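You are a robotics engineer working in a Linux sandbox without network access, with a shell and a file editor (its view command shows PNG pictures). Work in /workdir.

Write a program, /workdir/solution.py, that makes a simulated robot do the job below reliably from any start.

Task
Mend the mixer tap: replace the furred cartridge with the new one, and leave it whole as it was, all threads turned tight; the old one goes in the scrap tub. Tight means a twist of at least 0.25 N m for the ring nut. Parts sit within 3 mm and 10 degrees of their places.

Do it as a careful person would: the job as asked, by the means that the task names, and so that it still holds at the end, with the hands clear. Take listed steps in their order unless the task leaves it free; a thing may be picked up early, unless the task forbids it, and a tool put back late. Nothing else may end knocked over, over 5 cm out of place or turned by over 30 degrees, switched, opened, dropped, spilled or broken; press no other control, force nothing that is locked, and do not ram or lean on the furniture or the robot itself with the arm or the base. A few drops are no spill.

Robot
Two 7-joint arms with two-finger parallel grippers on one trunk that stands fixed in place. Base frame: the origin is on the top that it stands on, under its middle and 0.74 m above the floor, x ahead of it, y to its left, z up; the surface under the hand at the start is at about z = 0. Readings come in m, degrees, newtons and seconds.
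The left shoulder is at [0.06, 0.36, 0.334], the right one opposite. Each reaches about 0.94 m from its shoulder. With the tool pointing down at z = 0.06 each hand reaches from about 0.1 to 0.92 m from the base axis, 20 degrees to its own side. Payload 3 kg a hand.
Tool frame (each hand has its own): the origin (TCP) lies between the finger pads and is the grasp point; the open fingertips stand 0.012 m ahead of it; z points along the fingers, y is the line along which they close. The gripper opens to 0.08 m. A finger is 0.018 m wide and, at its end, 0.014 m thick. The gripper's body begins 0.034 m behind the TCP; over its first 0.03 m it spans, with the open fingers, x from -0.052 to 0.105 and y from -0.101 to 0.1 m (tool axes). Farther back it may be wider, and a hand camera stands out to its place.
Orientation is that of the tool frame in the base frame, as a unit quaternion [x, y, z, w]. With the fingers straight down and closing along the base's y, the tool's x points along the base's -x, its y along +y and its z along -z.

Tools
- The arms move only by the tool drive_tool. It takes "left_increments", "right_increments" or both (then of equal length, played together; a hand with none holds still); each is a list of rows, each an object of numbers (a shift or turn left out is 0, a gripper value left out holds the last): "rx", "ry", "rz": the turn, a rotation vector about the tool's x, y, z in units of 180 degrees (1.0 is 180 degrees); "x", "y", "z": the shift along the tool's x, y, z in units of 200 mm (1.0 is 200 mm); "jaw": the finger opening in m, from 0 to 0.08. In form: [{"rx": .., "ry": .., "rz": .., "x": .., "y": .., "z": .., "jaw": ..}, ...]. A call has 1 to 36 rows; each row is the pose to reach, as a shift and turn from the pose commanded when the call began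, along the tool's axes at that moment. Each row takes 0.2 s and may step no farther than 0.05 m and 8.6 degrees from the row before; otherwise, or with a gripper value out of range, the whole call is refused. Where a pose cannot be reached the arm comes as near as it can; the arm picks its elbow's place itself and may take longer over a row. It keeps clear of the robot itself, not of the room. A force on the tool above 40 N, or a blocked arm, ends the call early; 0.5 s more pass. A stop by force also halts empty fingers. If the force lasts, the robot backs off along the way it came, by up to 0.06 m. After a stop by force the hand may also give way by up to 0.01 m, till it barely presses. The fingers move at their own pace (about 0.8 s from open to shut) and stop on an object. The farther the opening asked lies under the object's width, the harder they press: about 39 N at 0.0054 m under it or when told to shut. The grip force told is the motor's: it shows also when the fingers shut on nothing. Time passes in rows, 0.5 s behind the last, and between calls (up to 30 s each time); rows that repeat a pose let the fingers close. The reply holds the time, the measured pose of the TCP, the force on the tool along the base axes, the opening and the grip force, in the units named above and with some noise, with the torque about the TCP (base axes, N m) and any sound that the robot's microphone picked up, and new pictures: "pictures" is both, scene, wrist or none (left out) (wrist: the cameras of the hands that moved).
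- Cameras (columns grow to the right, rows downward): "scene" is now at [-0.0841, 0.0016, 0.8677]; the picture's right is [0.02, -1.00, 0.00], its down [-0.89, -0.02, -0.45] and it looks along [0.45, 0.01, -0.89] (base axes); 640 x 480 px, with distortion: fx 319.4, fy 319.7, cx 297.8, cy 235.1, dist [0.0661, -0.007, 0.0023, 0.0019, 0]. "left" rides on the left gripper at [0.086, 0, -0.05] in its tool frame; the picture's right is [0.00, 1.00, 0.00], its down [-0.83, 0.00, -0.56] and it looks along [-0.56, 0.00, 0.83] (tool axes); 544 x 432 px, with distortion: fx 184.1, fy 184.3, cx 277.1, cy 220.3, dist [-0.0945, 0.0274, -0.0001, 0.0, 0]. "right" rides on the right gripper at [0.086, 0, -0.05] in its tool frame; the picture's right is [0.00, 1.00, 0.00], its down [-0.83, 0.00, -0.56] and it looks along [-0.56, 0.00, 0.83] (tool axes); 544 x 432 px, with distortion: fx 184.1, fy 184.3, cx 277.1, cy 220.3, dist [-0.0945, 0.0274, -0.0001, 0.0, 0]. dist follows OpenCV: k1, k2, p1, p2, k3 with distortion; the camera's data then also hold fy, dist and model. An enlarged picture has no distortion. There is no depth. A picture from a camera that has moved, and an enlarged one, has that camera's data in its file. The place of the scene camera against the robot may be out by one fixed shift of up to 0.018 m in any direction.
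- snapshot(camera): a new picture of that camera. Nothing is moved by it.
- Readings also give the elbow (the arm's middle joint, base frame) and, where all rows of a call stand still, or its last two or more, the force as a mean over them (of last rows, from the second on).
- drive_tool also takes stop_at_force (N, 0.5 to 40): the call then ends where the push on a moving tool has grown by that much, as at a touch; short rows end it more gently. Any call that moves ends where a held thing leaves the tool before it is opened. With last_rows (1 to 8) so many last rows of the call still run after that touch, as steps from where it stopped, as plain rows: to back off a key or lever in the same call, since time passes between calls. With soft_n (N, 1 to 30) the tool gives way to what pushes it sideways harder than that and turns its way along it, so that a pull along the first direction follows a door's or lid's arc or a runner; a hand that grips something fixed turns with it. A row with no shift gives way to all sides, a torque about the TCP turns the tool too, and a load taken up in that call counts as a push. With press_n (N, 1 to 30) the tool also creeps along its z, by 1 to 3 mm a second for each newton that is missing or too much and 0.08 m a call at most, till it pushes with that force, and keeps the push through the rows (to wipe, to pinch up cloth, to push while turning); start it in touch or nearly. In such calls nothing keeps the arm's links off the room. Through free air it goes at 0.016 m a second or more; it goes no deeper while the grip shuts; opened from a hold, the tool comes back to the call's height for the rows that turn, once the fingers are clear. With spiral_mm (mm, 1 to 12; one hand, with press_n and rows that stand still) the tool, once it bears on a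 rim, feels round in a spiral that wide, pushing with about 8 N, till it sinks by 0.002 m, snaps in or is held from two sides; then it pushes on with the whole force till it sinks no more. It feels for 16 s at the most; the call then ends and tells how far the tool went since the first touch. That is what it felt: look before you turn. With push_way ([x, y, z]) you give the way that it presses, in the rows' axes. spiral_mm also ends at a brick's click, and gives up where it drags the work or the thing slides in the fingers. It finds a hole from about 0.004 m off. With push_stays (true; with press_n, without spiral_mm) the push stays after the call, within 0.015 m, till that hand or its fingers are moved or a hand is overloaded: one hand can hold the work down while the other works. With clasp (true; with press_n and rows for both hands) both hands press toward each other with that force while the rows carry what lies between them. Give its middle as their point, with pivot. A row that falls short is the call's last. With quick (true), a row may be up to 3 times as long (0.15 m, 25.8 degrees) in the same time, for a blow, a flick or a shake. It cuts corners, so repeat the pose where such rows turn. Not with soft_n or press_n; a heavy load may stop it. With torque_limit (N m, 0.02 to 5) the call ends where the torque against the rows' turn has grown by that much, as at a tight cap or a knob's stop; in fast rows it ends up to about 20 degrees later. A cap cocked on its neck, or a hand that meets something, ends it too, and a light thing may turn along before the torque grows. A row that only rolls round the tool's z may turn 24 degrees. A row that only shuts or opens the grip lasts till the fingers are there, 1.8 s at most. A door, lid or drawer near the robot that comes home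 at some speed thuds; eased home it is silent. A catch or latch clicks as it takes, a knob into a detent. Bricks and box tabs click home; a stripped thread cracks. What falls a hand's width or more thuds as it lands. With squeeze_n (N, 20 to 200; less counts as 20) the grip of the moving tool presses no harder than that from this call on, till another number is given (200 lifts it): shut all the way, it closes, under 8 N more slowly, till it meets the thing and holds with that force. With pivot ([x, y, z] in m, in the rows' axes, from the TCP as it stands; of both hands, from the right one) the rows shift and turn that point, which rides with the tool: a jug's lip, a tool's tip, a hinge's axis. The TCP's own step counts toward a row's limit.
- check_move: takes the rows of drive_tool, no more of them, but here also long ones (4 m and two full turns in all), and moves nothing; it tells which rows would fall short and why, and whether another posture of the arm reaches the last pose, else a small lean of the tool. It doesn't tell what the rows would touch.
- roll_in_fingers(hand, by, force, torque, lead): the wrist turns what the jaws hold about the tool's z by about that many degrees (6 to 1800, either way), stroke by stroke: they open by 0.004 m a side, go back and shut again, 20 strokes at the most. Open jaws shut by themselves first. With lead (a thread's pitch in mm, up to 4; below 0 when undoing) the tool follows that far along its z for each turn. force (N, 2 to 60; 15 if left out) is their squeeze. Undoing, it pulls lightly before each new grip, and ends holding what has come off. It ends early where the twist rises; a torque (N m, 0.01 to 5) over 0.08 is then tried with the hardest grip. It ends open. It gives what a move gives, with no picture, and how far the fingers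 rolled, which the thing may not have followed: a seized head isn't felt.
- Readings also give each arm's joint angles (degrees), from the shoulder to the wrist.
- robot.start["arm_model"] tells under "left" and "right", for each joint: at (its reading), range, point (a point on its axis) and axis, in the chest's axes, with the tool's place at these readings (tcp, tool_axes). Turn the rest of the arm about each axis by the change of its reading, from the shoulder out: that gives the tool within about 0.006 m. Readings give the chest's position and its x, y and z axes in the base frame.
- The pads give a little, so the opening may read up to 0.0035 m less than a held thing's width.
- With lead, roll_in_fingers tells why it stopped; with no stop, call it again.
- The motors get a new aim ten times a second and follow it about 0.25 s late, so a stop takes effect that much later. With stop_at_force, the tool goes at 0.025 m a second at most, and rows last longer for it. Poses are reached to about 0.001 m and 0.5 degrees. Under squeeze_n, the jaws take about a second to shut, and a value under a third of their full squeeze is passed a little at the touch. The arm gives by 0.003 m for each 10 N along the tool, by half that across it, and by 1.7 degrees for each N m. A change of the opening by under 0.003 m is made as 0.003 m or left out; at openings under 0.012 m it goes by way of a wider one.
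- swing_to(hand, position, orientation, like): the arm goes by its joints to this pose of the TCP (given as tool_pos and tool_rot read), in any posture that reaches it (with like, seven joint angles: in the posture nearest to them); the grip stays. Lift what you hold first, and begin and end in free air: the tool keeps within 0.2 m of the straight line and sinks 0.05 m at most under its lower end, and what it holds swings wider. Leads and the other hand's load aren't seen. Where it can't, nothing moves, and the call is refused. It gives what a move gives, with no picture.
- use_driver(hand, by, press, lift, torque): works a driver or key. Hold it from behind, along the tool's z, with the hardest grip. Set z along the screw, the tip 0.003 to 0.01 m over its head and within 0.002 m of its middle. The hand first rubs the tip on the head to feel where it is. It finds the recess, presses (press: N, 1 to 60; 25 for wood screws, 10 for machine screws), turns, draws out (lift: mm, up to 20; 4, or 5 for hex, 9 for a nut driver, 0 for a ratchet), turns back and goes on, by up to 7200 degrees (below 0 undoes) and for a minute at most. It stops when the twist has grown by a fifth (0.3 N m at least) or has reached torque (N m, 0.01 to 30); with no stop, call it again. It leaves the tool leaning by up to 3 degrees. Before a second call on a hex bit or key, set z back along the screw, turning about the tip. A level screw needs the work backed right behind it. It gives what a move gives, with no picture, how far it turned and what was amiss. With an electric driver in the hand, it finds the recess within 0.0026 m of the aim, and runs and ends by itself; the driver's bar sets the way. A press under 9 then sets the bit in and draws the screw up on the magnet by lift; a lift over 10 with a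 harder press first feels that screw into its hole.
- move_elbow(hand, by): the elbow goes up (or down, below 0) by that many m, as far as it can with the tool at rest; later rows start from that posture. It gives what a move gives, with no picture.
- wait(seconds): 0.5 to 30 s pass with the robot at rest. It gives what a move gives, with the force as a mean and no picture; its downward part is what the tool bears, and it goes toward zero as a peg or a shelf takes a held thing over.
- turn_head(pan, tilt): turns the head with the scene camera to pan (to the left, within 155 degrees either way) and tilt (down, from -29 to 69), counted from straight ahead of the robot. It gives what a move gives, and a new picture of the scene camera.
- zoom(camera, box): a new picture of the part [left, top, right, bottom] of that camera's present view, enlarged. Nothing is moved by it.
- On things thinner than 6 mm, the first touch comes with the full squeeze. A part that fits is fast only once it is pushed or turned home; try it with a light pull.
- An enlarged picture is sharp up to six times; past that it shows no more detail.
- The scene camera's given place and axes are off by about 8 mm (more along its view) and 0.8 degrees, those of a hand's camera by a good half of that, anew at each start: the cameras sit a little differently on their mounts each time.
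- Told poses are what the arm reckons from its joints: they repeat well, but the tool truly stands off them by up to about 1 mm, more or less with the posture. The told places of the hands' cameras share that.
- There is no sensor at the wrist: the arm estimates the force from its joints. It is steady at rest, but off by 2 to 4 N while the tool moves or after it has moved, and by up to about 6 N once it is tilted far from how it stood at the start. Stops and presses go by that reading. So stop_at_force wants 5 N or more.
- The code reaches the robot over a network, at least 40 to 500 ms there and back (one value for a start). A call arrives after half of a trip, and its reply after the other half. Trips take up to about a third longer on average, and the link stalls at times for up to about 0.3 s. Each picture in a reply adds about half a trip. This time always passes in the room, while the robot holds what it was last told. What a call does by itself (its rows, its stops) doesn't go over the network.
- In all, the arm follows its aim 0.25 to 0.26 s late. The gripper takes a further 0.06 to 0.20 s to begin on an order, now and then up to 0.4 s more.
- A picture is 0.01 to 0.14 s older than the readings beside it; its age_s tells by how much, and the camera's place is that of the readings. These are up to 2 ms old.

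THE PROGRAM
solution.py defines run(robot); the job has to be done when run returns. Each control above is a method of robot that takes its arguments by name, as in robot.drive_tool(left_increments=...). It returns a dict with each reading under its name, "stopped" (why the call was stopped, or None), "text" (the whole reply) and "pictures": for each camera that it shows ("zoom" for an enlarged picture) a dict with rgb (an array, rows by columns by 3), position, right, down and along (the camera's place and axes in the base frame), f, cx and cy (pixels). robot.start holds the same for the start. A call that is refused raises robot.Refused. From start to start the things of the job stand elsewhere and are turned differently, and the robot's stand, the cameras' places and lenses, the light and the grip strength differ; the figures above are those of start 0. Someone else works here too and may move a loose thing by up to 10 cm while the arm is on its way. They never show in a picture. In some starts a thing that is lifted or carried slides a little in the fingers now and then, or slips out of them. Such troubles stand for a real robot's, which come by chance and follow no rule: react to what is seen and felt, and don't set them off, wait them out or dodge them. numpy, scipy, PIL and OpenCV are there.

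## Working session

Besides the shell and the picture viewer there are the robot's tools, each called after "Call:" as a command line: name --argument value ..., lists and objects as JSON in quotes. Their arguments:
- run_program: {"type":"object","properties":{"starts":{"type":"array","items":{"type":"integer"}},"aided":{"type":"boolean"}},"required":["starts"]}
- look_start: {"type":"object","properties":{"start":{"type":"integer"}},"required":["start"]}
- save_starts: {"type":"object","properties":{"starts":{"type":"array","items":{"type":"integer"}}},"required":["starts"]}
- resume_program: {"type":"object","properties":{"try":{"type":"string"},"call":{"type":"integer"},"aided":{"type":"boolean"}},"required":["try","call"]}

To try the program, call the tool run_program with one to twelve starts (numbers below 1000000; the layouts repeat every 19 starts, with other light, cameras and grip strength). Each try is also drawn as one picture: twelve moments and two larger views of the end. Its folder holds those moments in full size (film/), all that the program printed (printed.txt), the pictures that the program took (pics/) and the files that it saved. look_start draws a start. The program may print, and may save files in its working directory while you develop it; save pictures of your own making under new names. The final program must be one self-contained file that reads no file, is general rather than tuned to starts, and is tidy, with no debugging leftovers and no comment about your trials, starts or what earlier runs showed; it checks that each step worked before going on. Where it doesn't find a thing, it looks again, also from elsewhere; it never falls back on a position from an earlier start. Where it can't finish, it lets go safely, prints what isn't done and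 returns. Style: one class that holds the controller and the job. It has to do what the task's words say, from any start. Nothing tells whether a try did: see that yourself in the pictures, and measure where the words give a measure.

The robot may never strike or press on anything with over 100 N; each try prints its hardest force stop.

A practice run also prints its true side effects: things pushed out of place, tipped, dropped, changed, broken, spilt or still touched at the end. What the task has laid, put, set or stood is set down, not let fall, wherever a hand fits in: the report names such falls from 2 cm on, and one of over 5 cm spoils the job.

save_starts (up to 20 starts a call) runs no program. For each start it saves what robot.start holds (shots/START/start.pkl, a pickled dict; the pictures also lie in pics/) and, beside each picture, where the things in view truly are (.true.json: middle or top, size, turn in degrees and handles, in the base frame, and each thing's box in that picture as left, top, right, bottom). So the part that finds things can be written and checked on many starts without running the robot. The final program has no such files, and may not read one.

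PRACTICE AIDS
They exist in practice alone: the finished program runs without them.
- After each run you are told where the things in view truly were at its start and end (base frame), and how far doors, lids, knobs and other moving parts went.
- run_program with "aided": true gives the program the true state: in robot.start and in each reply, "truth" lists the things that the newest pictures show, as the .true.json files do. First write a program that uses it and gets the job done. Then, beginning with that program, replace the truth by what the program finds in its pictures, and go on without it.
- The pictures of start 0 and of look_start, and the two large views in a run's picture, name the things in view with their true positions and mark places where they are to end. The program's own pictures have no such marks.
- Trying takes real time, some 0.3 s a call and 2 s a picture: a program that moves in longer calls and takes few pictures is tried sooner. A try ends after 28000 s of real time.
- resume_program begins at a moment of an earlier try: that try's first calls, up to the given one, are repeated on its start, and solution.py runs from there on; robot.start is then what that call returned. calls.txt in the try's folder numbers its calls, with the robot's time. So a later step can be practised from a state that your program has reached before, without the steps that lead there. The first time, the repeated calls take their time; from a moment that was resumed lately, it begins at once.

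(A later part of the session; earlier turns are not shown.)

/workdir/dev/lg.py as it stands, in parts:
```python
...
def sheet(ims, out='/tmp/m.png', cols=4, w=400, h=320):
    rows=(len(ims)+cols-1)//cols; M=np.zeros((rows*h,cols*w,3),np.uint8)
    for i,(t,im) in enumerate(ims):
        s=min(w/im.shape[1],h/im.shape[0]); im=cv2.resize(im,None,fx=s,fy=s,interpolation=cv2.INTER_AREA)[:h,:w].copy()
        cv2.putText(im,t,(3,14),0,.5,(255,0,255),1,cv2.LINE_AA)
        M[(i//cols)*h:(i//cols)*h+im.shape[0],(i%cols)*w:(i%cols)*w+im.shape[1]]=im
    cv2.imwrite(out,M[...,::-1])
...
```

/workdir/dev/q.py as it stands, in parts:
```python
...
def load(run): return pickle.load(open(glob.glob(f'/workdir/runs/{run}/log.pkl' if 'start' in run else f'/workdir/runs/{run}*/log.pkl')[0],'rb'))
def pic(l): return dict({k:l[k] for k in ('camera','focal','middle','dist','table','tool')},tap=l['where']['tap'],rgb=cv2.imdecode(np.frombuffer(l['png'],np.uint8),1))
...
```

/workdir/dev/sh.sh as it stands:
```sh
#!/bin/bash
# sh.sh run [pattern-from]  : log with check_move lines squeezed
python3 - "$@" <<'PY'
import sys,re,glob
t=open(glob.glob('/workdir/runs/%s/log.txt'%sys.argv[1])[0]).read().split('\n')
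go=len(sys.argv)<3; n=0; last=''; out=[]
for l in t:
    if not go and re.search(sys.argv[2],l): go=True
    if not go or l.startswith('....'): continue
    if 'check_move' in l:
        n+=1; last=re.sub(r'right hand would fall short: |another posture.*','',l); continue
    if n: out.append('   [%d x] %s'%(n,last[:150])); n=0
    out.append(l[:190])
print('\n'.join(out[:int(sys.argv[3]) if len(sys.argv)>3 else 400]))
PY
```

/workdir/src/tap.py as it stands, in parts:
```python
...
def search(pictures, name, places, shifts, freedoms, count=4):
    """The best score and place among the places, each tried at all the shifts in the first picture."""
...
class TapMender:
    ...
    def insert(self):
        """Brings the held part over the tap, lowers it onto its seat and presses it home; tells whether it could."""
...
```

View /workdir/runs/038_start108/film.png

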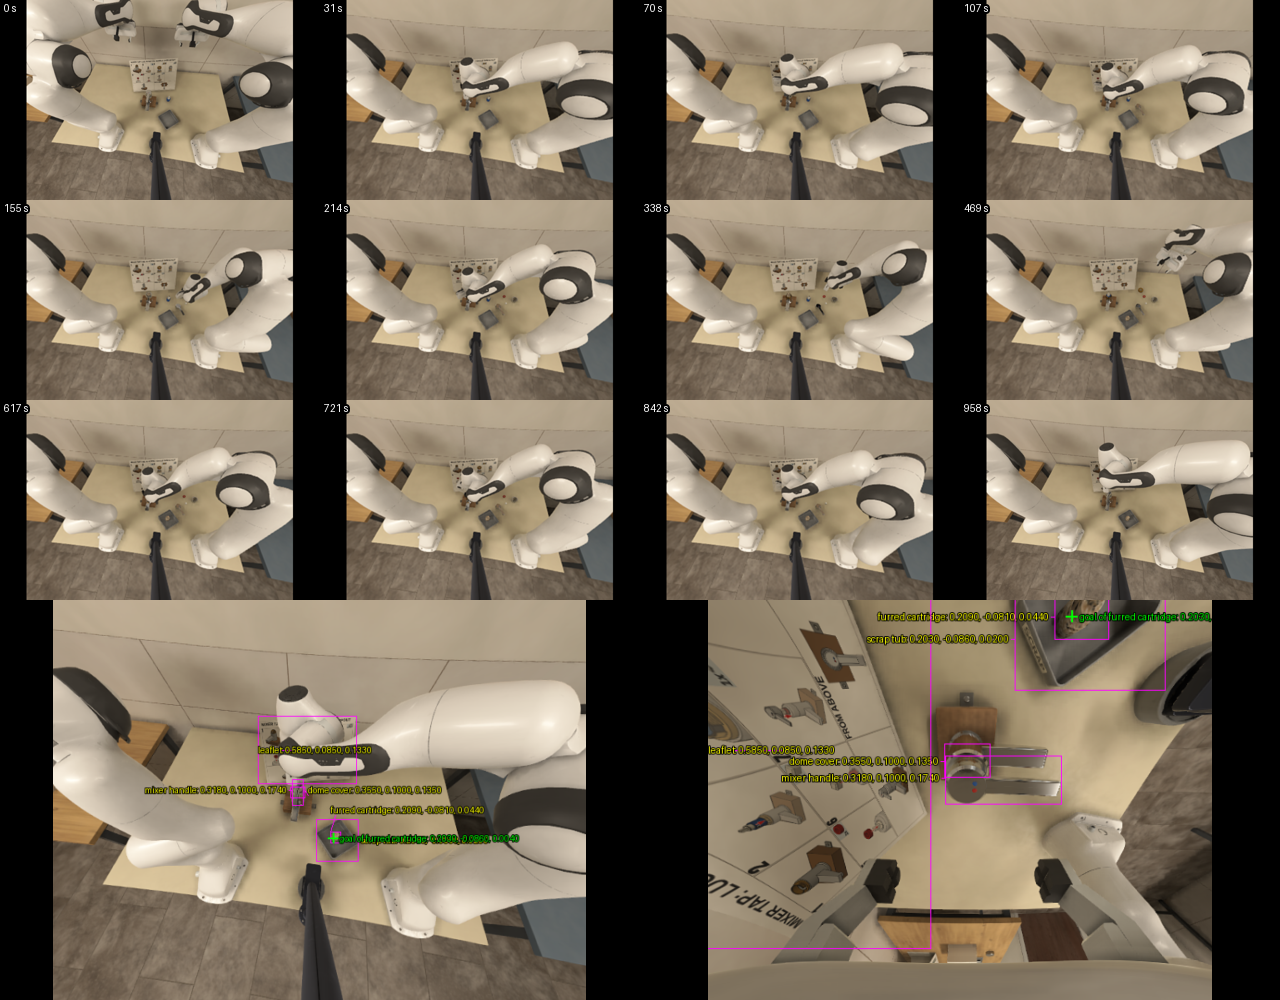

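```bash
cd /workdir && ls runs/038_start108 && cat runs/038_start108/printed.txt && sed -n 1,30p runs/038_start108/calls.txt && grep -n -i "stop" runs/038_start101/calls.txt | head -40
```

```text
calls.txt
film
film.png
pics
printed.txt
solution.py
Trying again: the fingers did not close on the nut.
The tap is whole again with the new cartridge in it, and the old one is in the tub.
1 5.0 s drive_tool
2 8.3 s drive_tool
3 8.5 s snapshot
4 9.9 s check_move
5 14.8 s drive_tool
6 15.9 s drive_tool
7 16.1 s snapshot
8 16.4 s check_move
9 17.9 s drive_tool
10 19.0 s drive_tool
11 19.2 s zoom
12 20.1 s check_move
13 21.6 s drive_tool
14 22.7 s drive_tool
15 22.9 s zoom
16 23.3 s check_move
17 24.6 s drive_tool
18 25.7 s drive_tool
19 25.9 s zoom
20 26.4 s check_move
21 29.7 s drive_tool
22 30.8 s drive_tool
23 31.0 s zoom
24 31.4 s check_move
25 32.7 s drive_tool
26 33.8 s drive_tool
27 34.0 s zoom
28 34.4 s check_move
29 37.7 s drive_tool
30 38.8 s drive_tool
```

```bash
cd /workdir && dev/sh.sh 037_start0 'grasp nut' 30; ls runs/038_start108/pics | head -200 | tr '\n' ' '
```

```text
 255.9 #216   grasp nut [0.    0.    0.072] [ 0.3046  0.2     0.1818  0.4846 -0.    ]
 261.6 #219   look nut q 0.75 at [0.3049 0.2003 0.1268] yaw 0.5 tilt 0.0 | err [-0.1  0.3  0. ] yaw 0 tilt 0
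 384.8 #279   hold nut q 0.72 seen-grasp [ 0.5  0.2 -0.4] pitch 0.2  err [-0.5  0.  -0.1] yaw 47 tilt 0
 395.2 #284   SHIFTED tub ((0.291, -0.167, 0.02), -53.0) ((0.27, -0.198, 0.02), -65.0)
 395.2 #284       drive_tool stopped in row 23 : the force on the tool passed its limit at 40 N (the readings are from after the stop); the commanded pose is now the measured one z 0.0673 F 
 395.2 #284 ERR the arm was stopped on its way: stopped in row 23 (right hand): the force on the tool passed its limit at 40 N (the readings are from after the stop); the commanded pose is n
 396.1 #286   grasp old cartridge [0.     0.     0.0478] [ 0.3046  0.2     0.2143  0.4846 -0.    ]
 401.9 #289   look old cartridge q 0.59 at [0.305  0.2    0.0953] yaw 0.7 tilt 0.0 | err [ 0.7 -0.1 -0.2] yaw 1 tilt 0
 410.7 #295 ERR the fingers did not close on the old cartridge
 416.4 #300   inspect new cartridge [0.298  0.0503 0.    ] q 0.77 at [0.2977 0.0492 0.    ] yaw 29.2 tilt 0.0 | err [-0.5 -0.5 -0.5] yaw 0 tilt 0
 416.4 #301   grasp new cartridge [15.      0.      0.0478] [ 0.2977  0.0492  0.119  44.2341 -0.    ]
 421.8 #304   look new cartridge q 0.77 at [0.2977 0.0492 0.0012] yaw 29.3 tilt 0.0 | err [-0.5 -0.4  0.7] yaw 0 tilt 0
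 430.8 #311   hold new cartridge q 0.74 seen-grasp [-1.2  0.2  0.8] pitch 0.6  err [-0.4 -0.5  0.7] yaw 0 tilt 0
 433.8 #314   LOSE handle ['watch']
 446.7 #324 FALLEN new cartridge {'name': 'new cartridge', 'centre': [0.418, -0.043, 0.04], 'size': [0.035, 0.037, 0.079], 'yaw': -88.0, 'tilt': 0, 'foot_top_z': [0.0, 0.079]}
real 370 s cpu 21 s

000_left.json 000_left.png 000_right.json 000_right.png 000_scene.json 000_scene.png 004_scene.json 004_scene.png 009_right.json 009_right.png 013_zoom.json 013_zoom.png 018_zoom.json 018_zoom.png 023_zoom.json 023_zoom.png 028_zoom.json 028_zoom.png 032_zoom.json 032_zoom.png 037_zoom.json 037_zoom.png 041_zoom.json 041_zoom.png 046_right.json 046_right.png 047_zoom.json 047_zoom.png 052_right.json 052_right.png 059_right.json 059_right.png 064_right.json 064_right.png 069_zoom.json 069_zoom.png 075_zoom.json 075_zoom.png 079_right.json 079_right.png 084_zoom.json 084_zoom.png 090_zoom.json 090_zoom.png 095_zoom.json 095_zoom.png 100_zoom.json 100_zoom.png 103_right.json 103_right.png 108_zoom.json 108_zoom.png 114_zoom.json 114_zoom.png 119_zoom.json 119_zoom.png 125_zoom.json 125_zoom.png 128_right.json 128_right.png 133_zoom.json 133_zoom.png 139_zoom.json 139_zoom.png 143_zoom.json 143_zoom.png 153_zoom.json 153_zoom.png 156_right.json 156_right.png 161_zoom.json 161_zoom.png 167_zoom.json 167_zoom.png 171_zoom.json 171_zoom.png 242_zoom.json 242_zoom.png 245_right.json 245_right.png 250_zoom.json 250_zoom.png 255_zoom.json 255_zoom.png 259_zoom.json 259_zoom.png 267_zoom.json 267_zoom.png 270_right.json 270_right.png 274_zoom.json 274_zoom.png 275_right.json 275_right.png 281_right.json 281_right.png 282_zoom.json 282_zoom.png 286_zoom.json 286_zoom.png 292_zoom.json 292_zoom.png 297_zoom.json 297_zoom.png 300_right.json 300_right.png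 305_zoom.json 305_zoom.png 318_zoom.json 318_zoom.png 322_zoom.json 322_zoom.png 326_zoom.json 326_zoom.png 331_zoom.json 331_zoom.png 344_zoom.json 344_zoom.png 348_right.json 348_right.png 349_zoom.json 349_zoom.png 354_zoom.json 354_zoom.png 358_zoom.json 358_zoom.png 365_zoom.json 365_zoom.png 368_right.json 368_right.png 373_zoom.json 373_zoom.png 522_zoom.json 522_zoom.png 526_zoom.json 526_zoom.png 530_zoom.json 530_zoom.png 534_zoom.json 534_zoom.png 542_zoom.json 542_zoom.png 545_right.json 545_right.png 549_zoom.json 549_zoom.png 562_zoom.json 562_zoom.png 566_zoom.json 566_zoom.png 570_zoom.json 570_zoom.png 574_zoom.json 574_zoom.png 582_zoom.json 582_zoom.png 585_right.json 585_right.png 589_zoom.json 589_zoom.png 601_zoom.json 601_zoom.png 605_zoom.json 605_zoom.png 609_zoom.json 609_zoom.png 613_zoom.json 613_zoom.png 622_zoom.json 622_zoom.png 625_right.json 625_right.png 629_zoom.json 629_zoom.png 642_zoom.json 642_zoom.png 646_zoom.json 646_zoom.png 650_zoom.json 650_zoom.png 654_zoom.json 654_zoom.png 661_zoom.json 661_zoom.png 664_right.json 664_right.png 668_zoom.json 668_zoom.png 681_zoom.json 681_zoom.png 685_zoom.json 685_zoom.png 
```

```bash
cd /workdir && cat dev/pk.py dev/mk.py dev/ev.sh dev/lg.py; grep -h FALLEN runs/037_*/log.txt | cut -c1-230; grep -c "no truth" runs/037_*/log.txt
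```

```text
"""pk.py run:call ... -> montage with overlays of held part / known parts"""
import sys; sys.path.insert(0,'/workdir/dev')
from q import *
ims=[]; cache={}
for a in sys.argv[1:]:
    run,calls=a.split(':'); L=cache.setdefault(run,load(run))
    for c in calls.split(','):
        l=min(L,key=lambda l:abs(l['call']-int(c))); p=pic(l); im=p['rgb'].copy()
        if l['held'] and l['grasp'] is not None and not c.startswith('0'): draw(p,l['held'],l['tool']@l['grasp'],(255,255,0),im)
        ims.append(('%s #%d %s'%(run[4:],l['call'],l['tag']),im))
n=len(ims)
sheet(ims,cols=2,w=600,h=476) if n<=4 else sheet(ims,cols=3,w=460,h=365) if n<=9 else sheet(ims,cols=4,w=380,h=300)
"""mk.py [overlay.py] [run step_index]  -> solution.py = tap + dev + (state) + overlay"""
import sys,pickle,base64,zlib
src=open('src/tap.py').read()+open('src/dev.py').read()
args=sys.argv[1:]
ov=[a for a in args if a.endswith('.py')]; args=[a for a in args if not a.endswith('.py')]
if args:
    S=pickle.load(open('runs/%s/states.pkl'%args[0],'rb'))
    if len(args)==1:
        for i,s in enumerate(S): print(i,s['call'],s['step'])
        sys.exit()
    s=S[int(args[1])]; print('resume at call',s['call'],s['step'])
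    src+='\nimport base64,zlib\nSAVED=pickle.loads(zlib.decompress(base64.b64decode(%r)))\nSAVED_STEP=%r\nSAVED_CALL=%d\n'%(base64.b64encode(zlib.compress(s['state'])).decode(),s['step'],s['call'])
    src+='''
def restored(robot,cls=None,exact=True):
    a=(cls or Dev)(robot)
    for k,v in SAVED.items():
        if exact or k not in ('at','aim'): setattr(a,k,v)
    a.calls=SAVED_CALL; a.wide(); return a
def run(robot):
    a=restored(robot); t=time.time(); go=[False]; P=a.persist
    def persist(step,*args):
        go[0]|=(step.__name__,*args)==SAVED_STEP
        if go[0]: P(step,*args)
    a.persist=persist
    try: a.mend()
    except Exception: print(traceback.format_exc())
    finally: finish(a,t)
'''
for o in ov: src+='\n'+open(o).read()
open('solution.py','w').write(src)
#!/bin/bash
# ev.sh RUN : events of each start
for d in /workdir/runs/$1_*; do echo "== $(basename $d) $(grep -a STEP $d/log.txt | tail -1 | cut -c1-12)"; grep -ah "Trying\|SLID\|DROPPED\|NOT SEATED\|PUSH HOME\|left the tool\|Could not\|Error\|SHIFTED\|POSTURE\|time cap" $d/log.txt | cut -c1-${2:-130}; done
import pickle, sys, cv2, numpy as np
def load(run):
    import glob
    L=pickle.load(open(glob.glob(f'/workdir/runs/{run}*/log.pkl')[0],'rb'))
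    return L
def rgb(l): return cv2.imdecode(np.frombuffer(l['pic']['png'],np.uint8),1)
def sheet(ims, out='/tmp/m.png', cols=4, w=400, h=320):
    rows=(len(ims)+cols-1)//cols; M=np.zeros((rows*h,cols*w,3),np.uint8)
    for i,(t,im) in enumerate(ims):
        s=min(w/im.shape[1],h/im.shape[0]); im=cv2.resize(im,None,fx=s,fy=s,interpolation=cv2.INTER_AREA)[:h,:w].copy()
        cv2.putText(im,t,(3,14),0,.5,(255,0,255),1,cv2.LINE_AA)
        M[(i//cols)*h:(i//cols)*h+im.shape[0],(i%cols)*w:(i%cols)*w+im.shape[1]]=im
    cv2.imwrite(out,M[...,::-1])
if __name__=='__main__':
    L=load(sys.argv[1]); keys=sys.argv[2].split(',')
    ims=[(f"{i} {l['tag']}",rgb(l)) for i,l in enumerate(L) if any(k in l['tag'] for k in keys)]
    sheet(ims[:20],cols=int(sys.argv[3]) if len(sys.argv)>3 else 4)
 102.1 #84 FALLEN handle {'name': 'mixer handle', 'centre': [0.354, -0.133, 0.046], 'size': [0.046, 0.119, 0.036], 'yaw': 24.0, 'tilt': 91, 'foot_top_z': [-0.01, 0.101]}
 142.0 #119 FALLEN adapter {'name': 'stem adapter', 'centre': [0.278, 0.089, 0.008], 'size': [0.015, 0.015, 0.016], 'yaw': -16.0, 'tilt': 90, 'foot_top_z': [0.0, 0.015]}
 193.2 #162 FALLEN ring {'name': 'hot stop ring', 'centre': [0.23, 0.054, 0.005], 'size': [0.025, 0.024, 0.01], 'yaw': -90.0, 'tilt': 0, 'foot_top_z': [0.0, 0.01]}
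 245.5 #201 FALLEN dome {'name': 'dome cover', 'centre': [0.455, -0.218, 0.017], 'size': [0.056, 0.056, 0.034], 'yaw': -91.0, 'tilt': 0, 'foot_top_z': [0.0, 0.034]}
 446.7 #324 FALLEN new cartridge {'name': 'new cartridge', 'centre': [0.418, -0.043, 0.04], 'size': [0.035, 0.037, 0.079], 'yaw': -88.0, 'tilt': 0, 'foot_top_z': [0.0, 0.079]}
  99.8 #83 FALLEN handle {'name': 'mixer handle', 'centre': [0.568, -0.433, 0.015], 'size': [0.046, 0.119, 0.036], 'yaw': 123.0, 'tilt': 178, 'foot_top_z': [-0.005, 0.036]}
 147.8 #125 FALLEN adapter {'name': 'stem adapter', 'centre': [0.39, -0.158, 0.008], 'size': [0.015, 0.015, 0.016], 'yaw': -40.0, 'tilt': 90, 'foot_top_z': [0.0, 0.015]}
 192.6 #164 FALLEN ring {'name': 'hot stop ring', 'centre': [0.435, 0.037, 0.012], 'size': [0.025, 0.024, 0.01], 'yaw': 34.0, 'tilt': 90, 'foot_top_z': [-0.004, 0.027]}
  87.2 #77 FALLEN handle {'name': 'mixer handle', 'centre': [0.276, -0.135, 0.021], 'size': [0.046, 0.119, 0.036], 'yaw': -156.0, 'tilt': 90, 'foot_top_z': [-0.01, 0.053]}
 126.0 #118 FALLEN adapter {'name': 'stem adapter', 'centre': [0.454, 0.214, 0.008], 'size': [0.015, 0.015, 0.016], 'yaw': -23.0, 'tilt': 0, 'foot_top_z': [0.0, 0.016]}
 163.2 #152 FALLEN ring {'name': 'hot stop ring', 'centre': [0.34, -0.051, 0.012], 'size': [0.025, 0.024, 0.01], 'yaw': 113.0, 'tilt': 90, 'foot_top_z': [-0.004, 0.027]}
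 204.2 #194 FALLEN dome {'name': 'dome cover', 'centre': [0.218, 0.047, 0.017], 'size': [0.056, 0.056, 0.034], 'yaw': -135.0, 'tilt': 0, 'foot_top_z': [0.0, 0.034]}
 390.0 #316 FALLEN nut {'name': 'ring nut', 'centre': [0.414, -0.235, 0.007], 'size': [0.049, 0.049, 0.014], 'yaw': -101.0, 'tilt': 0, 'foot_top_z': [0.0, 0.015]}
 438.6 #359 FALLEN old cartridge {'name': 'furred cartridge', 'centre': [0.369, -0.276, 0.04], 'size': [0.035, 0.037, 0.079], 'yaw': -87.0, 'tilt': 0, 'foot_top_z': [0.0, 0.079]}
 481.3 #404 FALLEN new cartridge {'name': 'new cartridge', 'centre': [0.349, -0.007, 0.04], 'size': [0.035, 0.037, 0.079], 'yaw': -105.0, 'tilt': 0, 'foot_top_z': [0.0, 0.079]}
  83.0 #77 FALLEN handle {'name': 'mixer handle', 'centre': [0.354, -0.163, 0.018], 'size': [0.046, 0.119, 0.036], 'yaw': 8.0, 'tilt': 0, 'foot_top_z': [0.0, 0.036]}
 115.8 #113 FALLEN adapter {'name': 'stem adapter', 'centre': [0.445, 0.016, 0.008], 'size': [0.015, 0.015, 0.016], 'yaw': -74.0, 'tilt': 90, 'foot_top_z': [0.0, 0.015]}
 161.0 #152 FALLEN ring {'name': 'hot stop ring', 'centre': [0.407, -0.04, 0.005], 'size': [0.025, 0.024, 0.01], 'yaw': -108.0, 'tilt': 0, 'foot_top_z': [0.0, 0.01]}
 203.9 #189 FALLEN dome {'name': 'dome cover', 'centre': [0.407, -0.036, 0.017], 'size': [0.056, 0.056, 0.034], 'yaw': -76.0, 'tilt': 0, 'foot_top_z': [0.0, 0.034]}
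 492.9 #421 FALLEN old cartridge {'name': 'furred cartridge', 'centre': [0.397, -0.073, 0.04], 'size': [0.035, 0.037, 0.079], 'yaw': -91.0, 'tilt': 46, 'foot_top_z': [-0.006, 0.086]}
 101.1 #84 FALLEN handle {'name': 'mixer handle', 'centre': [0.154, -0.184, 0.017], 'size': [0.046, 0.119, 0.036], 'yaw': -102.0, 'tilt': 90, 'foot_top_z': [-0.014, 0.049]}
 143.6 #121 FALLEN adapter {'name': 'stem adapter', 'centre': [0.03, -0.045, 0.008], 'size': [0.015, 0.015, 0.016], 'yaw': 35.0, 'tilt': 90, 'foot_top_z': [0.0, 0.015]}
 184.6 #158 FALLEN ring {'name': 'hot stop ring', 'centre': [0.224, 0.001, 0.005], 'size': [0.025, 0.024, 0.01], 'yaw': -60.0, 'tilt': 0, 'foot_top_z': [0.0, 0.01]}
 227.9 #191 FALLEN dome {'name': 'dome cover', 'centre': [0.24, -0.088, 0.017], 'size': [0.056, 0.056, 0.034], 'yaw': -61.0, 'tilt': 0, 'foot_top_z': [0.0, 0.034]}
 388.3 #281 FALLEN nut {'name': 'ring nut', 'centre': [0.379, 0.021, 0.025], 'size': [0.049, 0.049, 0.014], 'yaw': -21.0, 'tilt': 90, 'foot_top_z': [-0.003, 0.052]}
 439.7 #321 FALLEN old cartridge {'name': 'furred cartridge', 'centre': [0.202, 0.002, 0.018], 'size': [0.035, 0.037, 0.079], 'yaw': 133.0, 'tilt': 90, 'foot_top_z': [-0.005, 0.041]}
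 487.8 #362 FALLEN new cartridge {'name': 'new cartridge', 'centre': [0.42, 0.051, 0.04], 'size': [0.035, 0.037, 0.079], 'yaw': -2.0, 'tilt': 0, 'foot_top_z': [0.0, 0.079]}
 111.0 #77 FALLEN handle {'name': 'mixer handle', 'centre': [0.318, -0.071, 0.018], 'size': [0.046, 0.119, 0.036], 'yaw': -88.0, 'tilt': 0, 'foot_top_z': [0.0, 0.036]}
 163.3 #115 FALLEN adapter {'name': 'stem adapter', 'centre': [0.28, -0.182, 0.008], 'size': [0.015, 0.015, 0.016], 'yaw': -89.0, 'tilt': 180, 'foot_top_z': [0.0, 0.016]}
 212.7 #152 FALLEN ring {'name': 'hot stop ring', 'centre': [0.39, -0.061, 0.005], 'size': [0.025, 0.024, 0.01], 'yaw': 83.0, 'tilt': 180, 'foot_top_z': [0.0, 0.01]}
 470.6 #301 FALLEN nut {'name': 'ring nut', 'centre': [0.407, -0.101, 0.007], 'size': [0.049, 0.049, 0.014], 'yaw': 173.0, 'tilt': 180, 'foot_top_z': [0.0, 0.015]}
 511.3 #329 FALLEN old cartridge {'name': 'furred cartridge', 'centre': [0.412, 0.246, 0.019], 'size': [0.035, 0.037, 0.079], 'yaw': -40.0, 'tilt': 90, 'foot_top_z': [-0.004, 0.043]}
 570.4 #371 FALLEN new cartridge {'name': 'new cartridge', 'centre': [0.48, 0.018, 0.019], 'size': [0.035, 0.037, 0.079], 'yaw': 34.0, 'tilt': 85, 'foot_top_z': [-0.003, 0.041]}
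 100.6 #79 FALLEN handle {'name': 'mixer handle', 'centre': [0.41, -0.126, 0.018], 'size': [0.046, 0.119, 0.036], 'yaw': -66.0, 'tilt': 0, 'foot_top_z': [0.0, 0.036]}
 212.8 #176 FALLEN ring {'name': 'hot stop ring', 'centre': [0.346, 0.027, 0.005], 'size': [0.025, 0.024, 0.01], 'yaw': -69.0, 'tilt': 0, 'foot_top_z': [0.0, 0.01]}
 255.1 #210 FALLEN dome {'name': 'dome cover', 'centre': [0.253, -0.051, 0.031], 'size': [0.056, 0.056, 0.034], 'yaw': 38.0, 'tilt': 90, 'foot_top_z': [-0.001, 0.064]}
 418.6 #298 FALLEN nut {'name': 'ring nut', 'centre': [0.353, -0.151, 0.014], 'size': [0.049, 0.049, 0.014], 'yaw': -99.0, 'tilt': 17, 'foot_top_z': [-0.003, 0.031]}
 459.9 #333 FALLEN old cartridge {'name': 'furred cartridge', 'centre': [0.368, 0.013, 0.04], 'size': [0.035, 0.037, 0.079], 'yaw': -88.0, 'tilt': 0, 'foot_top_z': [0.0, 0.079]}
 530.5 #418 FALLEN new cartridge {'name': 'new cartridge', 'centre': [0.263, -0.102, 0.044], 'size': [0.035, 0.037, 0.079], 'yaw': -99.0, 'tilt': 0, 'foot_top_z': [0.004, 0.083]}
 106.7 #75 FALLEN handle {'name': 'mixer handle', 'centre': [0.362, -0.058, 0.018], 'size': [0.046, 0.119, 0.036], 'yaw': -71.0, 'tilt': 0, 'foot_top_z': [0.0, 0.036]}
 155.7 #111 FALLEN adapter {'name': 'stem adapter', 'centre': [0.14, -0.044, 0.008], 'size': [0.015, 0.015, 0.016], 'yaw': -84.0, 'tilt': 90, 'foot_top_z': [0.0, 0.015]}
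 203.7 #148 FALLEN ring {'name': 'hot stop ring', 'centre': [0.243, -0.022, 0.005], 'size': [0.025, 0.024, 0.01], 'yaw': -96.0, 'tilt': 180, 'foot_top_z': [0.0, 0.01]}
 259.7 #187 FALLEN dome {'name': 'dome cover', 'centre': [0.434, 0.001, 0.017], 'size': [0.056, 0.056, 0.034], 'yaw': -86.0, 'tilt': 0, 'foot_top_z': [0.0, 0.034]}
 441.9 #282 FALLEN nut {'name': 'ring nut', 'centre': [0.228, 0.044, 0.007], 'size': [0.049, 0.049, 0.014], 'yaw': 37.0, 'tilt': 180, 'foot_top_z': [0.0, 0.015]}
 499.1 #323 FALLEN old cartridge {'name': 'furred cartridge', 'centre': [0.402, -0.004, 0.03], 'size': [0.035, 0.037, 0.079], 'yaw': -170.0, 'tilt': 71, 'foot_top_z': [-0.005, 0.065]}
 550.9 #365 FALLEN new cartridge {'name': 'new cartridge', 'centre': [0.35, 0.03, 0.04], 'size': [0.035, 0.037, 0.079], 'yaw': -109.0, 'tilt': 0, 'foot_top_z': [0.0, 0.079]}
  94.5 #81 FALLEN handle {'name': 'mixer handle', 'centre': [0.278, 0.025, 0.011], 'size': [0.046, 0.119, 0.036], 'yaw': 36.0, 'tilt': 22, 'foot_top_z': [-0.028, 0.05]}
 133.4 #119 FALLEN adapter {'name': 'stem adapter', 'centre': [-0.041, 0.115, 0.008], 'size': [0.015, 0.015, 0.016], 'yaw': -94.0, 'tilt': 90, 'foot_top_z': [0.0, 0.015]}
 177.9 #160 FALLEN ring {'name': 'hot stop ring', 'centre': [0.53, -0.052, 0.005], 'size': [0.025, 0.024, 0.01], 'yaw': -53.0, 'tilt': 0, 'foot_top_z': [0.0, 0.01]}
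 218.1 #195 FALLEN dome {'name': 'dome cover', 'centre': [0.496, -0.003, 0.027], 'size': [0.056, 0.056, 0.034], 'yaw': -118.0, 'tilt': 90, 'foot_top_z': [-0.005, 0.06]}
 371.6 #282 FALLEN nut {'name': 'ring nut', 'centre': [0.338, 0.056, 0.007], 'size': [0.049, 0.049, 0.014], 'yaw': -10.0, 'tilt': 0, 'foot_top_z': [0.0, 0.015]}
 418.0 #321 FALLEN old cartridge {'name': 'furred cartridge', 'centre': [0.378, 0.017, 0.04], 'size': [0.035, 0.037, 0.079], 'yaw': -90.0, 'tilt': 0, 'foot_top_z': [0.0, 0.079]}
  97.0 #77 FALLEN handle {'name': 'mixer handle', 'centre': [0.259, -0.003, 0.018], 'size': [0.046, 0.119, 0.036], 'yaw': -28.0, 'tilt': 0, 'foot_top_z': [0.0, 0.036]}
 144.7 #116 FALLEN adapter {'name': 'stem adapter', 'centre': [0.456, 0.158, 0.008], 'size': [0.015, 0.015, 0.016], 'yaw': 84.0, 'tilt': 90, 'foot_top_z': [0.0, 0.015]}
 188.2 #151 FALLEN ring {'name': 'hot stop ring', 'centre': [0.262, -0.087, 0.012], 'size': [0.025, 0.024, 0.01], 'yaw': 132.0, 'tilt': 90, 'foot_top_z': [-0.005, 0.029]}
 232.4 #188 FALLEN dome {'name': 'dome cover', 'centre': [0.48, -0.012, 0.017], 'size': [0.056, 0.056, 0.034], 'yaw': 95.0, 'tilt': 180, 'foot_top_z': [0.0, 0.034]}
 395.5 #276 FALLEN nut {'name': 'ring nut', 'centre': [0.316, -0.018, 0.007], 'size': [0.049, 0.049, 0.014], 'yaw': 40.0, 'tilt': 0, 'foot_top_z': [0.0, 0.015]}
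 452.6 #321 FALLEN old cartridge {'name': 'furred cartridge', 'centre': [0.384, -0.136, 0.022], 'size': [0.035, 0.037, 0.079], 'yaw': -175.0, 'tilt': 90, 'foot_top_z': [-0.002, 0.047]}
 508.7 #368 FALLEN new cartridge {'name': 'new cartridge', 'centre': [0.305, -0.191, 0.016], 'size': [0.035, 0.037, 0.079], 'yaw': -25.0, 'tilt': 90, 'foot_top_z': [-0.009, 0.042]}
runs/037_start0/log.txt:0
runs/037_start11/log.txt:4
runs/037_start12/log.txt:0
runs/037_start13/log.txt:2
runs/037_start14/log.txt:0
runs/037_start15/log.txt:1
runs/037_start17/log.txt:1
runs/037_start3/log.txt:0
runs/037_start5/log.txt:0
runs/037_start6/log.txt:0
```

```bash
cd /workdir && awk '{printf "%s:%s:%s ", $1,$2,substr($4,1,5)} END{print ""}' runs/038_start108/calls.txt | fold -w 4000 | cut -c1-4000 | sed -n 1,3p | tr ' ' '\n' | awk -F: '$1>=150 && $1<=500' | tr '\n' ' '
```

```text
150:207.5:drive 151:208.6:drive 152:210.2:drive 153:211.4:move_ 154:212.3:drive 155:214.2:drive 156:218.3:drive 157:219.5:drive 158:220.4:drive 159:222.3:drive 160:226.5:drive 161:227.9:drive 162:232.1:drive 163:233.3:drive 164:234.2:drive 165:235.8:drive 166:239.9:drive 167:241.4:drive 168:245.5:drive 169:246.7:drive 170:247.6:drive 171:249.3:drive 172:253.4:drive 173:255.3:drive 174:259.4:drive 175:260.6:drive 176:261.5:drive 177:262.6:drive 178:266.7:drive 179:268.2:drive 180:272.3:drive 181:273.6:drive 182:274.5:drive 183:275.7:drive 184:279.8:drive 185:281.3:drive 186:285.4:drive 187:286.6:drive 188:287.5:drive 189:288.6:drive 190:292.8:drive 191:294.9:drive 192:298.9:drive 193:300.2:drive 194:301.1:drive 195:302.4:drive 196:306.5:drive 197:308.5:drive 198:312.6:drive 199:313.9:drive 200:314.8:drive 201:316.1:drive 202:320.2:drive 203:321.7:drive 204:325.8:drive 205:327.1:drive 206:327.3:zoom 207:329.0:drive 208:330.5:drive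 209:330.7:snaps 210:331.8:check 211:336.6:drive 212:337.6:drive 213:337.8:zoom 214:340.3:drive 215:343.0:drive 216:344.5:drive 217:346.2:drive 218:346.4:zoom 219:346.9:check 220:351.2:drive 221:352.3:drive 222:352.5:zoom 223:353.7:drive 224:354.8:drive 225:358.1:drive 226:359.1:drive 227:360.2:drive 228:361.7:drive 229:361.9:zoom 230:363.7:drive 231:365.4:drive 232:365.6:snaps 233:366.1:check 234:369.1:drive 235:370.2:drive 236:370.4:zoom 237:371.0:snaps 238:373.5:drive 239:375.5:drive 240:377.0:drive 241:379.1:drive 242:379.3:snaps 243:379.7:zoom 244:380.1:check 245:382.6:drive 246:383.7:drive 247:383.8:zoom 248:385.1:check 249:389.4:drive 250:390.6:move_ 251:391.5:drive 252:392.6:drive 253:392.8:zoom 254:393.9:drive 255:397.3:drive 256:398.8:drive 257:398.9:zoom 258:400.8:drive 259:401.9:drive 260:402.2:snaps 261:402.6:check 262:408.0:drive 263:409.3:drive 264:410.4:drive 265:410.6:zoom 266:412.0:drive 267:413.1:drive 268:414.2:drive 269:415.3:drive 270:421.1:drive 271:424.7:drive 272:426.0:drive 273:428.1:drive 274:428.2:check 275:429.3:drive 276:430.4:drive 277:430.6:zoom 278:430.9:check 279:434.2:drive 280:435.3:drive 281:435.5:zoom 282:436.4:check 283:439.9:drive 284:441.0:drive 285:441.2:zoom 286:441.7:check 287:445.2:drive 288:446.5:drive 289:446.6:zoom 290:447.8:drive 291:448.9:drive 292:450.0:drive 293:451.1:drive 294:453.4:drive 295:454.5:drive 296:456.2:drive 297:457.9:drive 298:459.3:drive 299:459.5:check 300:462.8:drive 301:463.9:drive 302:464.1:zoom 303:464.6:check 304:466.8:drive 305:467.9:drive 306:468.0:snaps 307:468.5:zoom 308:469.2:check 309:471.3:drive 310:472.4:drive 311:472.6:zoom 312:473.5:check 313:476.4:drive 314:477.7:drive 315:477.9:zoom 316:479.1:drive 317:481.4:drive 318:482.5:drive 319:483.6:drive 320:484.7:drive 321:486.7:drive 322:486.9:zoom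 323:488.6:drive 324:489.7:drive 325:489.9:snaps 326:490.3:check 327:494.8:drive 328:495.9:drive 329:496.1:zoom 330:497.4:drive 331:503.5:drive 332:504.6:drive 333:509.0:drive 334:510.8:drive 335:516.9:drive 336:518.8:drive 337:522.9:drive 338:524.9:drive 339:530.6:drive 340:532.2:drive 341:536.2:drive 342:537.5:move_ 343:538.4:drive 344:539.9:drive 345:545.2:drive 346:546.3:drive 347:550.4:drive 348:552.2:drive 349:553.3:drive 350:554.6:drive 351:555.9:drive 352:557.2:drive 353:558.5:drive 354:559.8:drive 355:561.1:drive 356:562.4:drive 357:563.6:drive 358:564.9:drive 359:566.2:drive 360:567.5:drive 361:568.8:drive 362:570.1:drive 363:571.4:drive 364:572.8:drive 365:574.1:drive 366:575.6:drive 367:576.5:drive 368:578.2:drive 369:580.2:drive 370:585.5:drive 371:586.6:drive 372:590.7:drive 373:592.7:drive 374:594.2:drive 375:595.5:drive 376:596.8:drive 377:598.1:drive 378:599.4:drive 379:600.7:drive 380:602.0:drive 381:603.3:drive 382:604.6:drive 383:605.9:drive 384:607.2:drive 385:608.4:drive 386:609.8:drive 387:611.0:drive 388:612.3:drive 389:613.6:drive 390:614.9:drive 391:616.8:drive 392:617.7:drive 393:619.6:drive 394:621.4:drive 395:626.8:drive 396:628.3:drive 397:632.4:drive 398:633.9:drive 399:640.1:drive 400:641.4:drive 401:642.7:drive 402:644.0:drive 403:645.3:drive 404:646.6:drive 405:647.9:drive 406:649.4:drive 407:650.6:drive 408:652.0:drive 409:653.2:drive 410:654.5:drive 411:655.8:drive 412:657.1:drive 413:658.4:drive 414:659.7:drive 415:661.0:drive 416:662.7:drive 417:663.6:drive 418:668.5:drive 419:670.3:drive 420:672.2:drive 421:673.5:drive 422:674.8:drive 423:676.0:drive 424:677.3:drive 425:678.6:drive 426:680.0:drive 427:681.2:drive 428:682.5:drive 429:683.8:drive 430:685.1:drive 431:686.4:drive 432:687.7:drive 433:689.0:drive 434:690.3:drive 435:691.6:drive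 436:692.9:drive 437:694.4:drive 438:695.3:drive 439:697.6:drive 440:699.1:drive 441:704.2:drive 442:705.5:drive 443:706.8:drive 444:708.1:drive 445:709.6:drive 446:710.5:drive 447:714.2:drive 448:716.0:drive 449:717.0:drive 450:718.3:drive 451:719.6:drive 452:720.9:drive 453:722.2:drive 454:723.5:drive 455:724.8:drive 456:726.1:drive 457:727.4:drive 458:728.7:drive 459:730.0:drive 460:731.3:drive 461:732.6:drive 462:733.9:drive 463:735.2:drive 464:736.5:drive 465:737.8:drive 466:739.3:drive 467:740.6:drive 468:740.8:check 469:743.1:drive 470:744.2:drive 471:744.4:zoom 472:744.7:check 473:748.0:drive 474:749.1:drive 475:749.3:zoom 476:749.7:check 477:753.8:drive 478:754.9:drive 479:755.1:zoom 480:755.9:check 481:757.6:drive 482:758.7:drive 483:758.9:zoom 484:760.1:drive 485:761.2:drive 486:762.3:drive 487:763.5:drive 488:766.1:drive 489:768.1:drive 490:768.3:zoom 491:770.1:drive 492:771.2:drive 493:771.4:snaps 494:771.8:check 495:776.7:drive 496:777.8:drive 497:778.0:zoom 498:779.3:drive 499:780.4:drive 500:781.5:drive 
```

```bash
cd /workdir && cat > dev/fall.py <<'EOF'
import sys; sys.path.insert(0,'/workdir/dev')
from q import *
import re,ast,os
def samples():
    if os.path.exists('/tmp/fall.pkl'): return pickle.load(open('/tmp/fall.pkl','rb'))
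    out=[]
    for d in sorted(glob.glob('/workdir/runs/037_*')):
        run=d.split('/')[-1]; L=load(run)
        for line in open(d+'/log.txt'):
            m=re.search(r'#(\d+) FALLEN (.*?) (\{.*)',line)
            if not m: continue
            call,name,tr=int(m[1]),m[2],ast.literal_eval(m[3])
            ls=[l for l in L if l['tag'].startswith('data/'+name)]
            wide=[l for l in ls if l['call']<=call][-1]; cl=[l for l in ls if l['call']>call]
            out.append(dict(run=run,name=name,truth=tr,wide=wide,close=cl))
    pickle.dump(out,open('/tmp/fall.pkl','wb')); return out
if __name__=='__main__':
    S=samples(); ims=[]
    for i,s in enumerate(S):
        if s['name']==sys.argv[1]:
            for l in s['close'][1:3]: ims.append(('%d tilt %d'%(i,s['truth']['tilt']),pic(l)['rgb']))
    sheet(ims,cols=4,w=380,h=300)
EOF
python dev/fall.py ring
```

```text
(no output)
```

View /tmp/m.png

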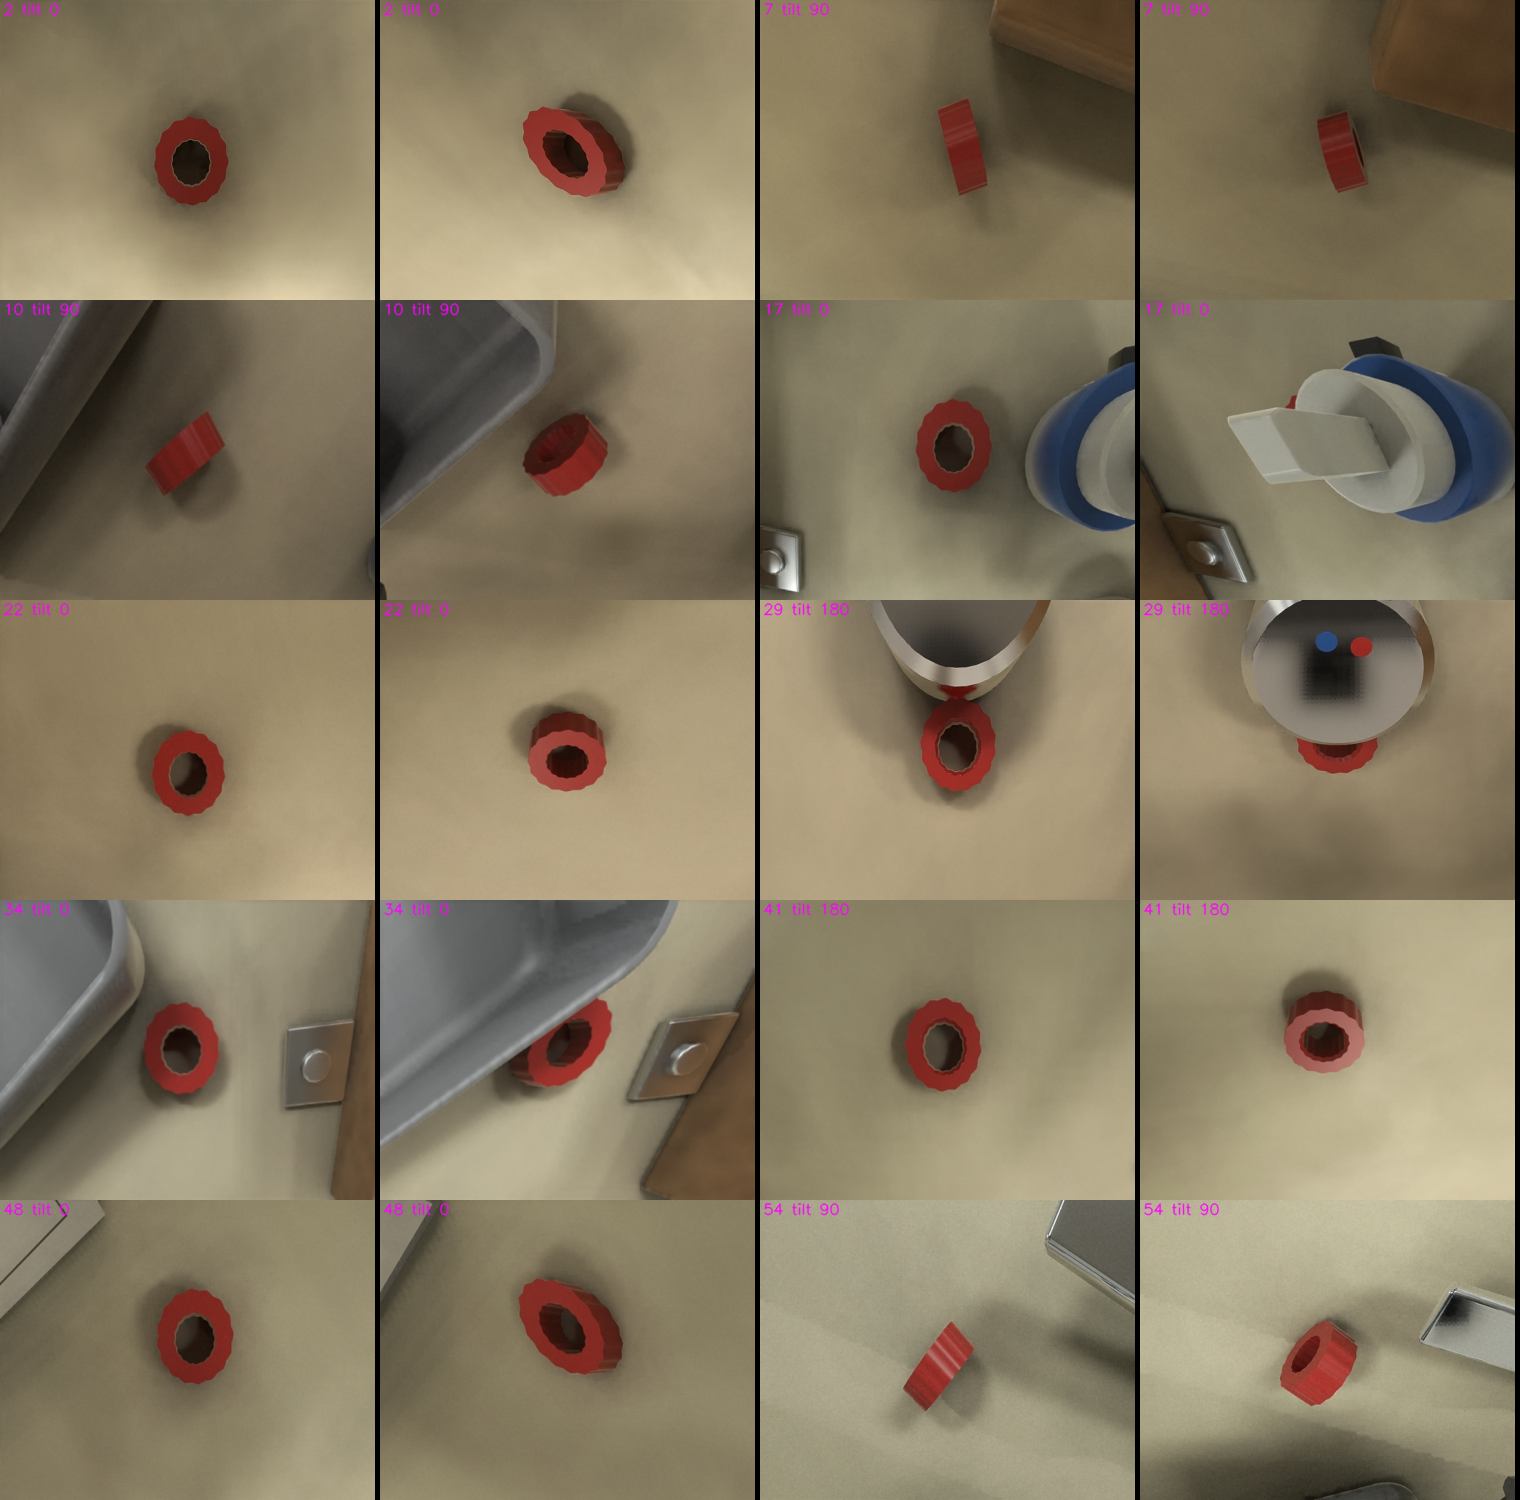

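```bash
cd /workdir && python dev/fall.py nut && cp /tmp/m.png /tmp/m1.png && python dev/fall.py dome && cp /tmp/m.png /tmp/m2.png
```

```text
(no output)
```

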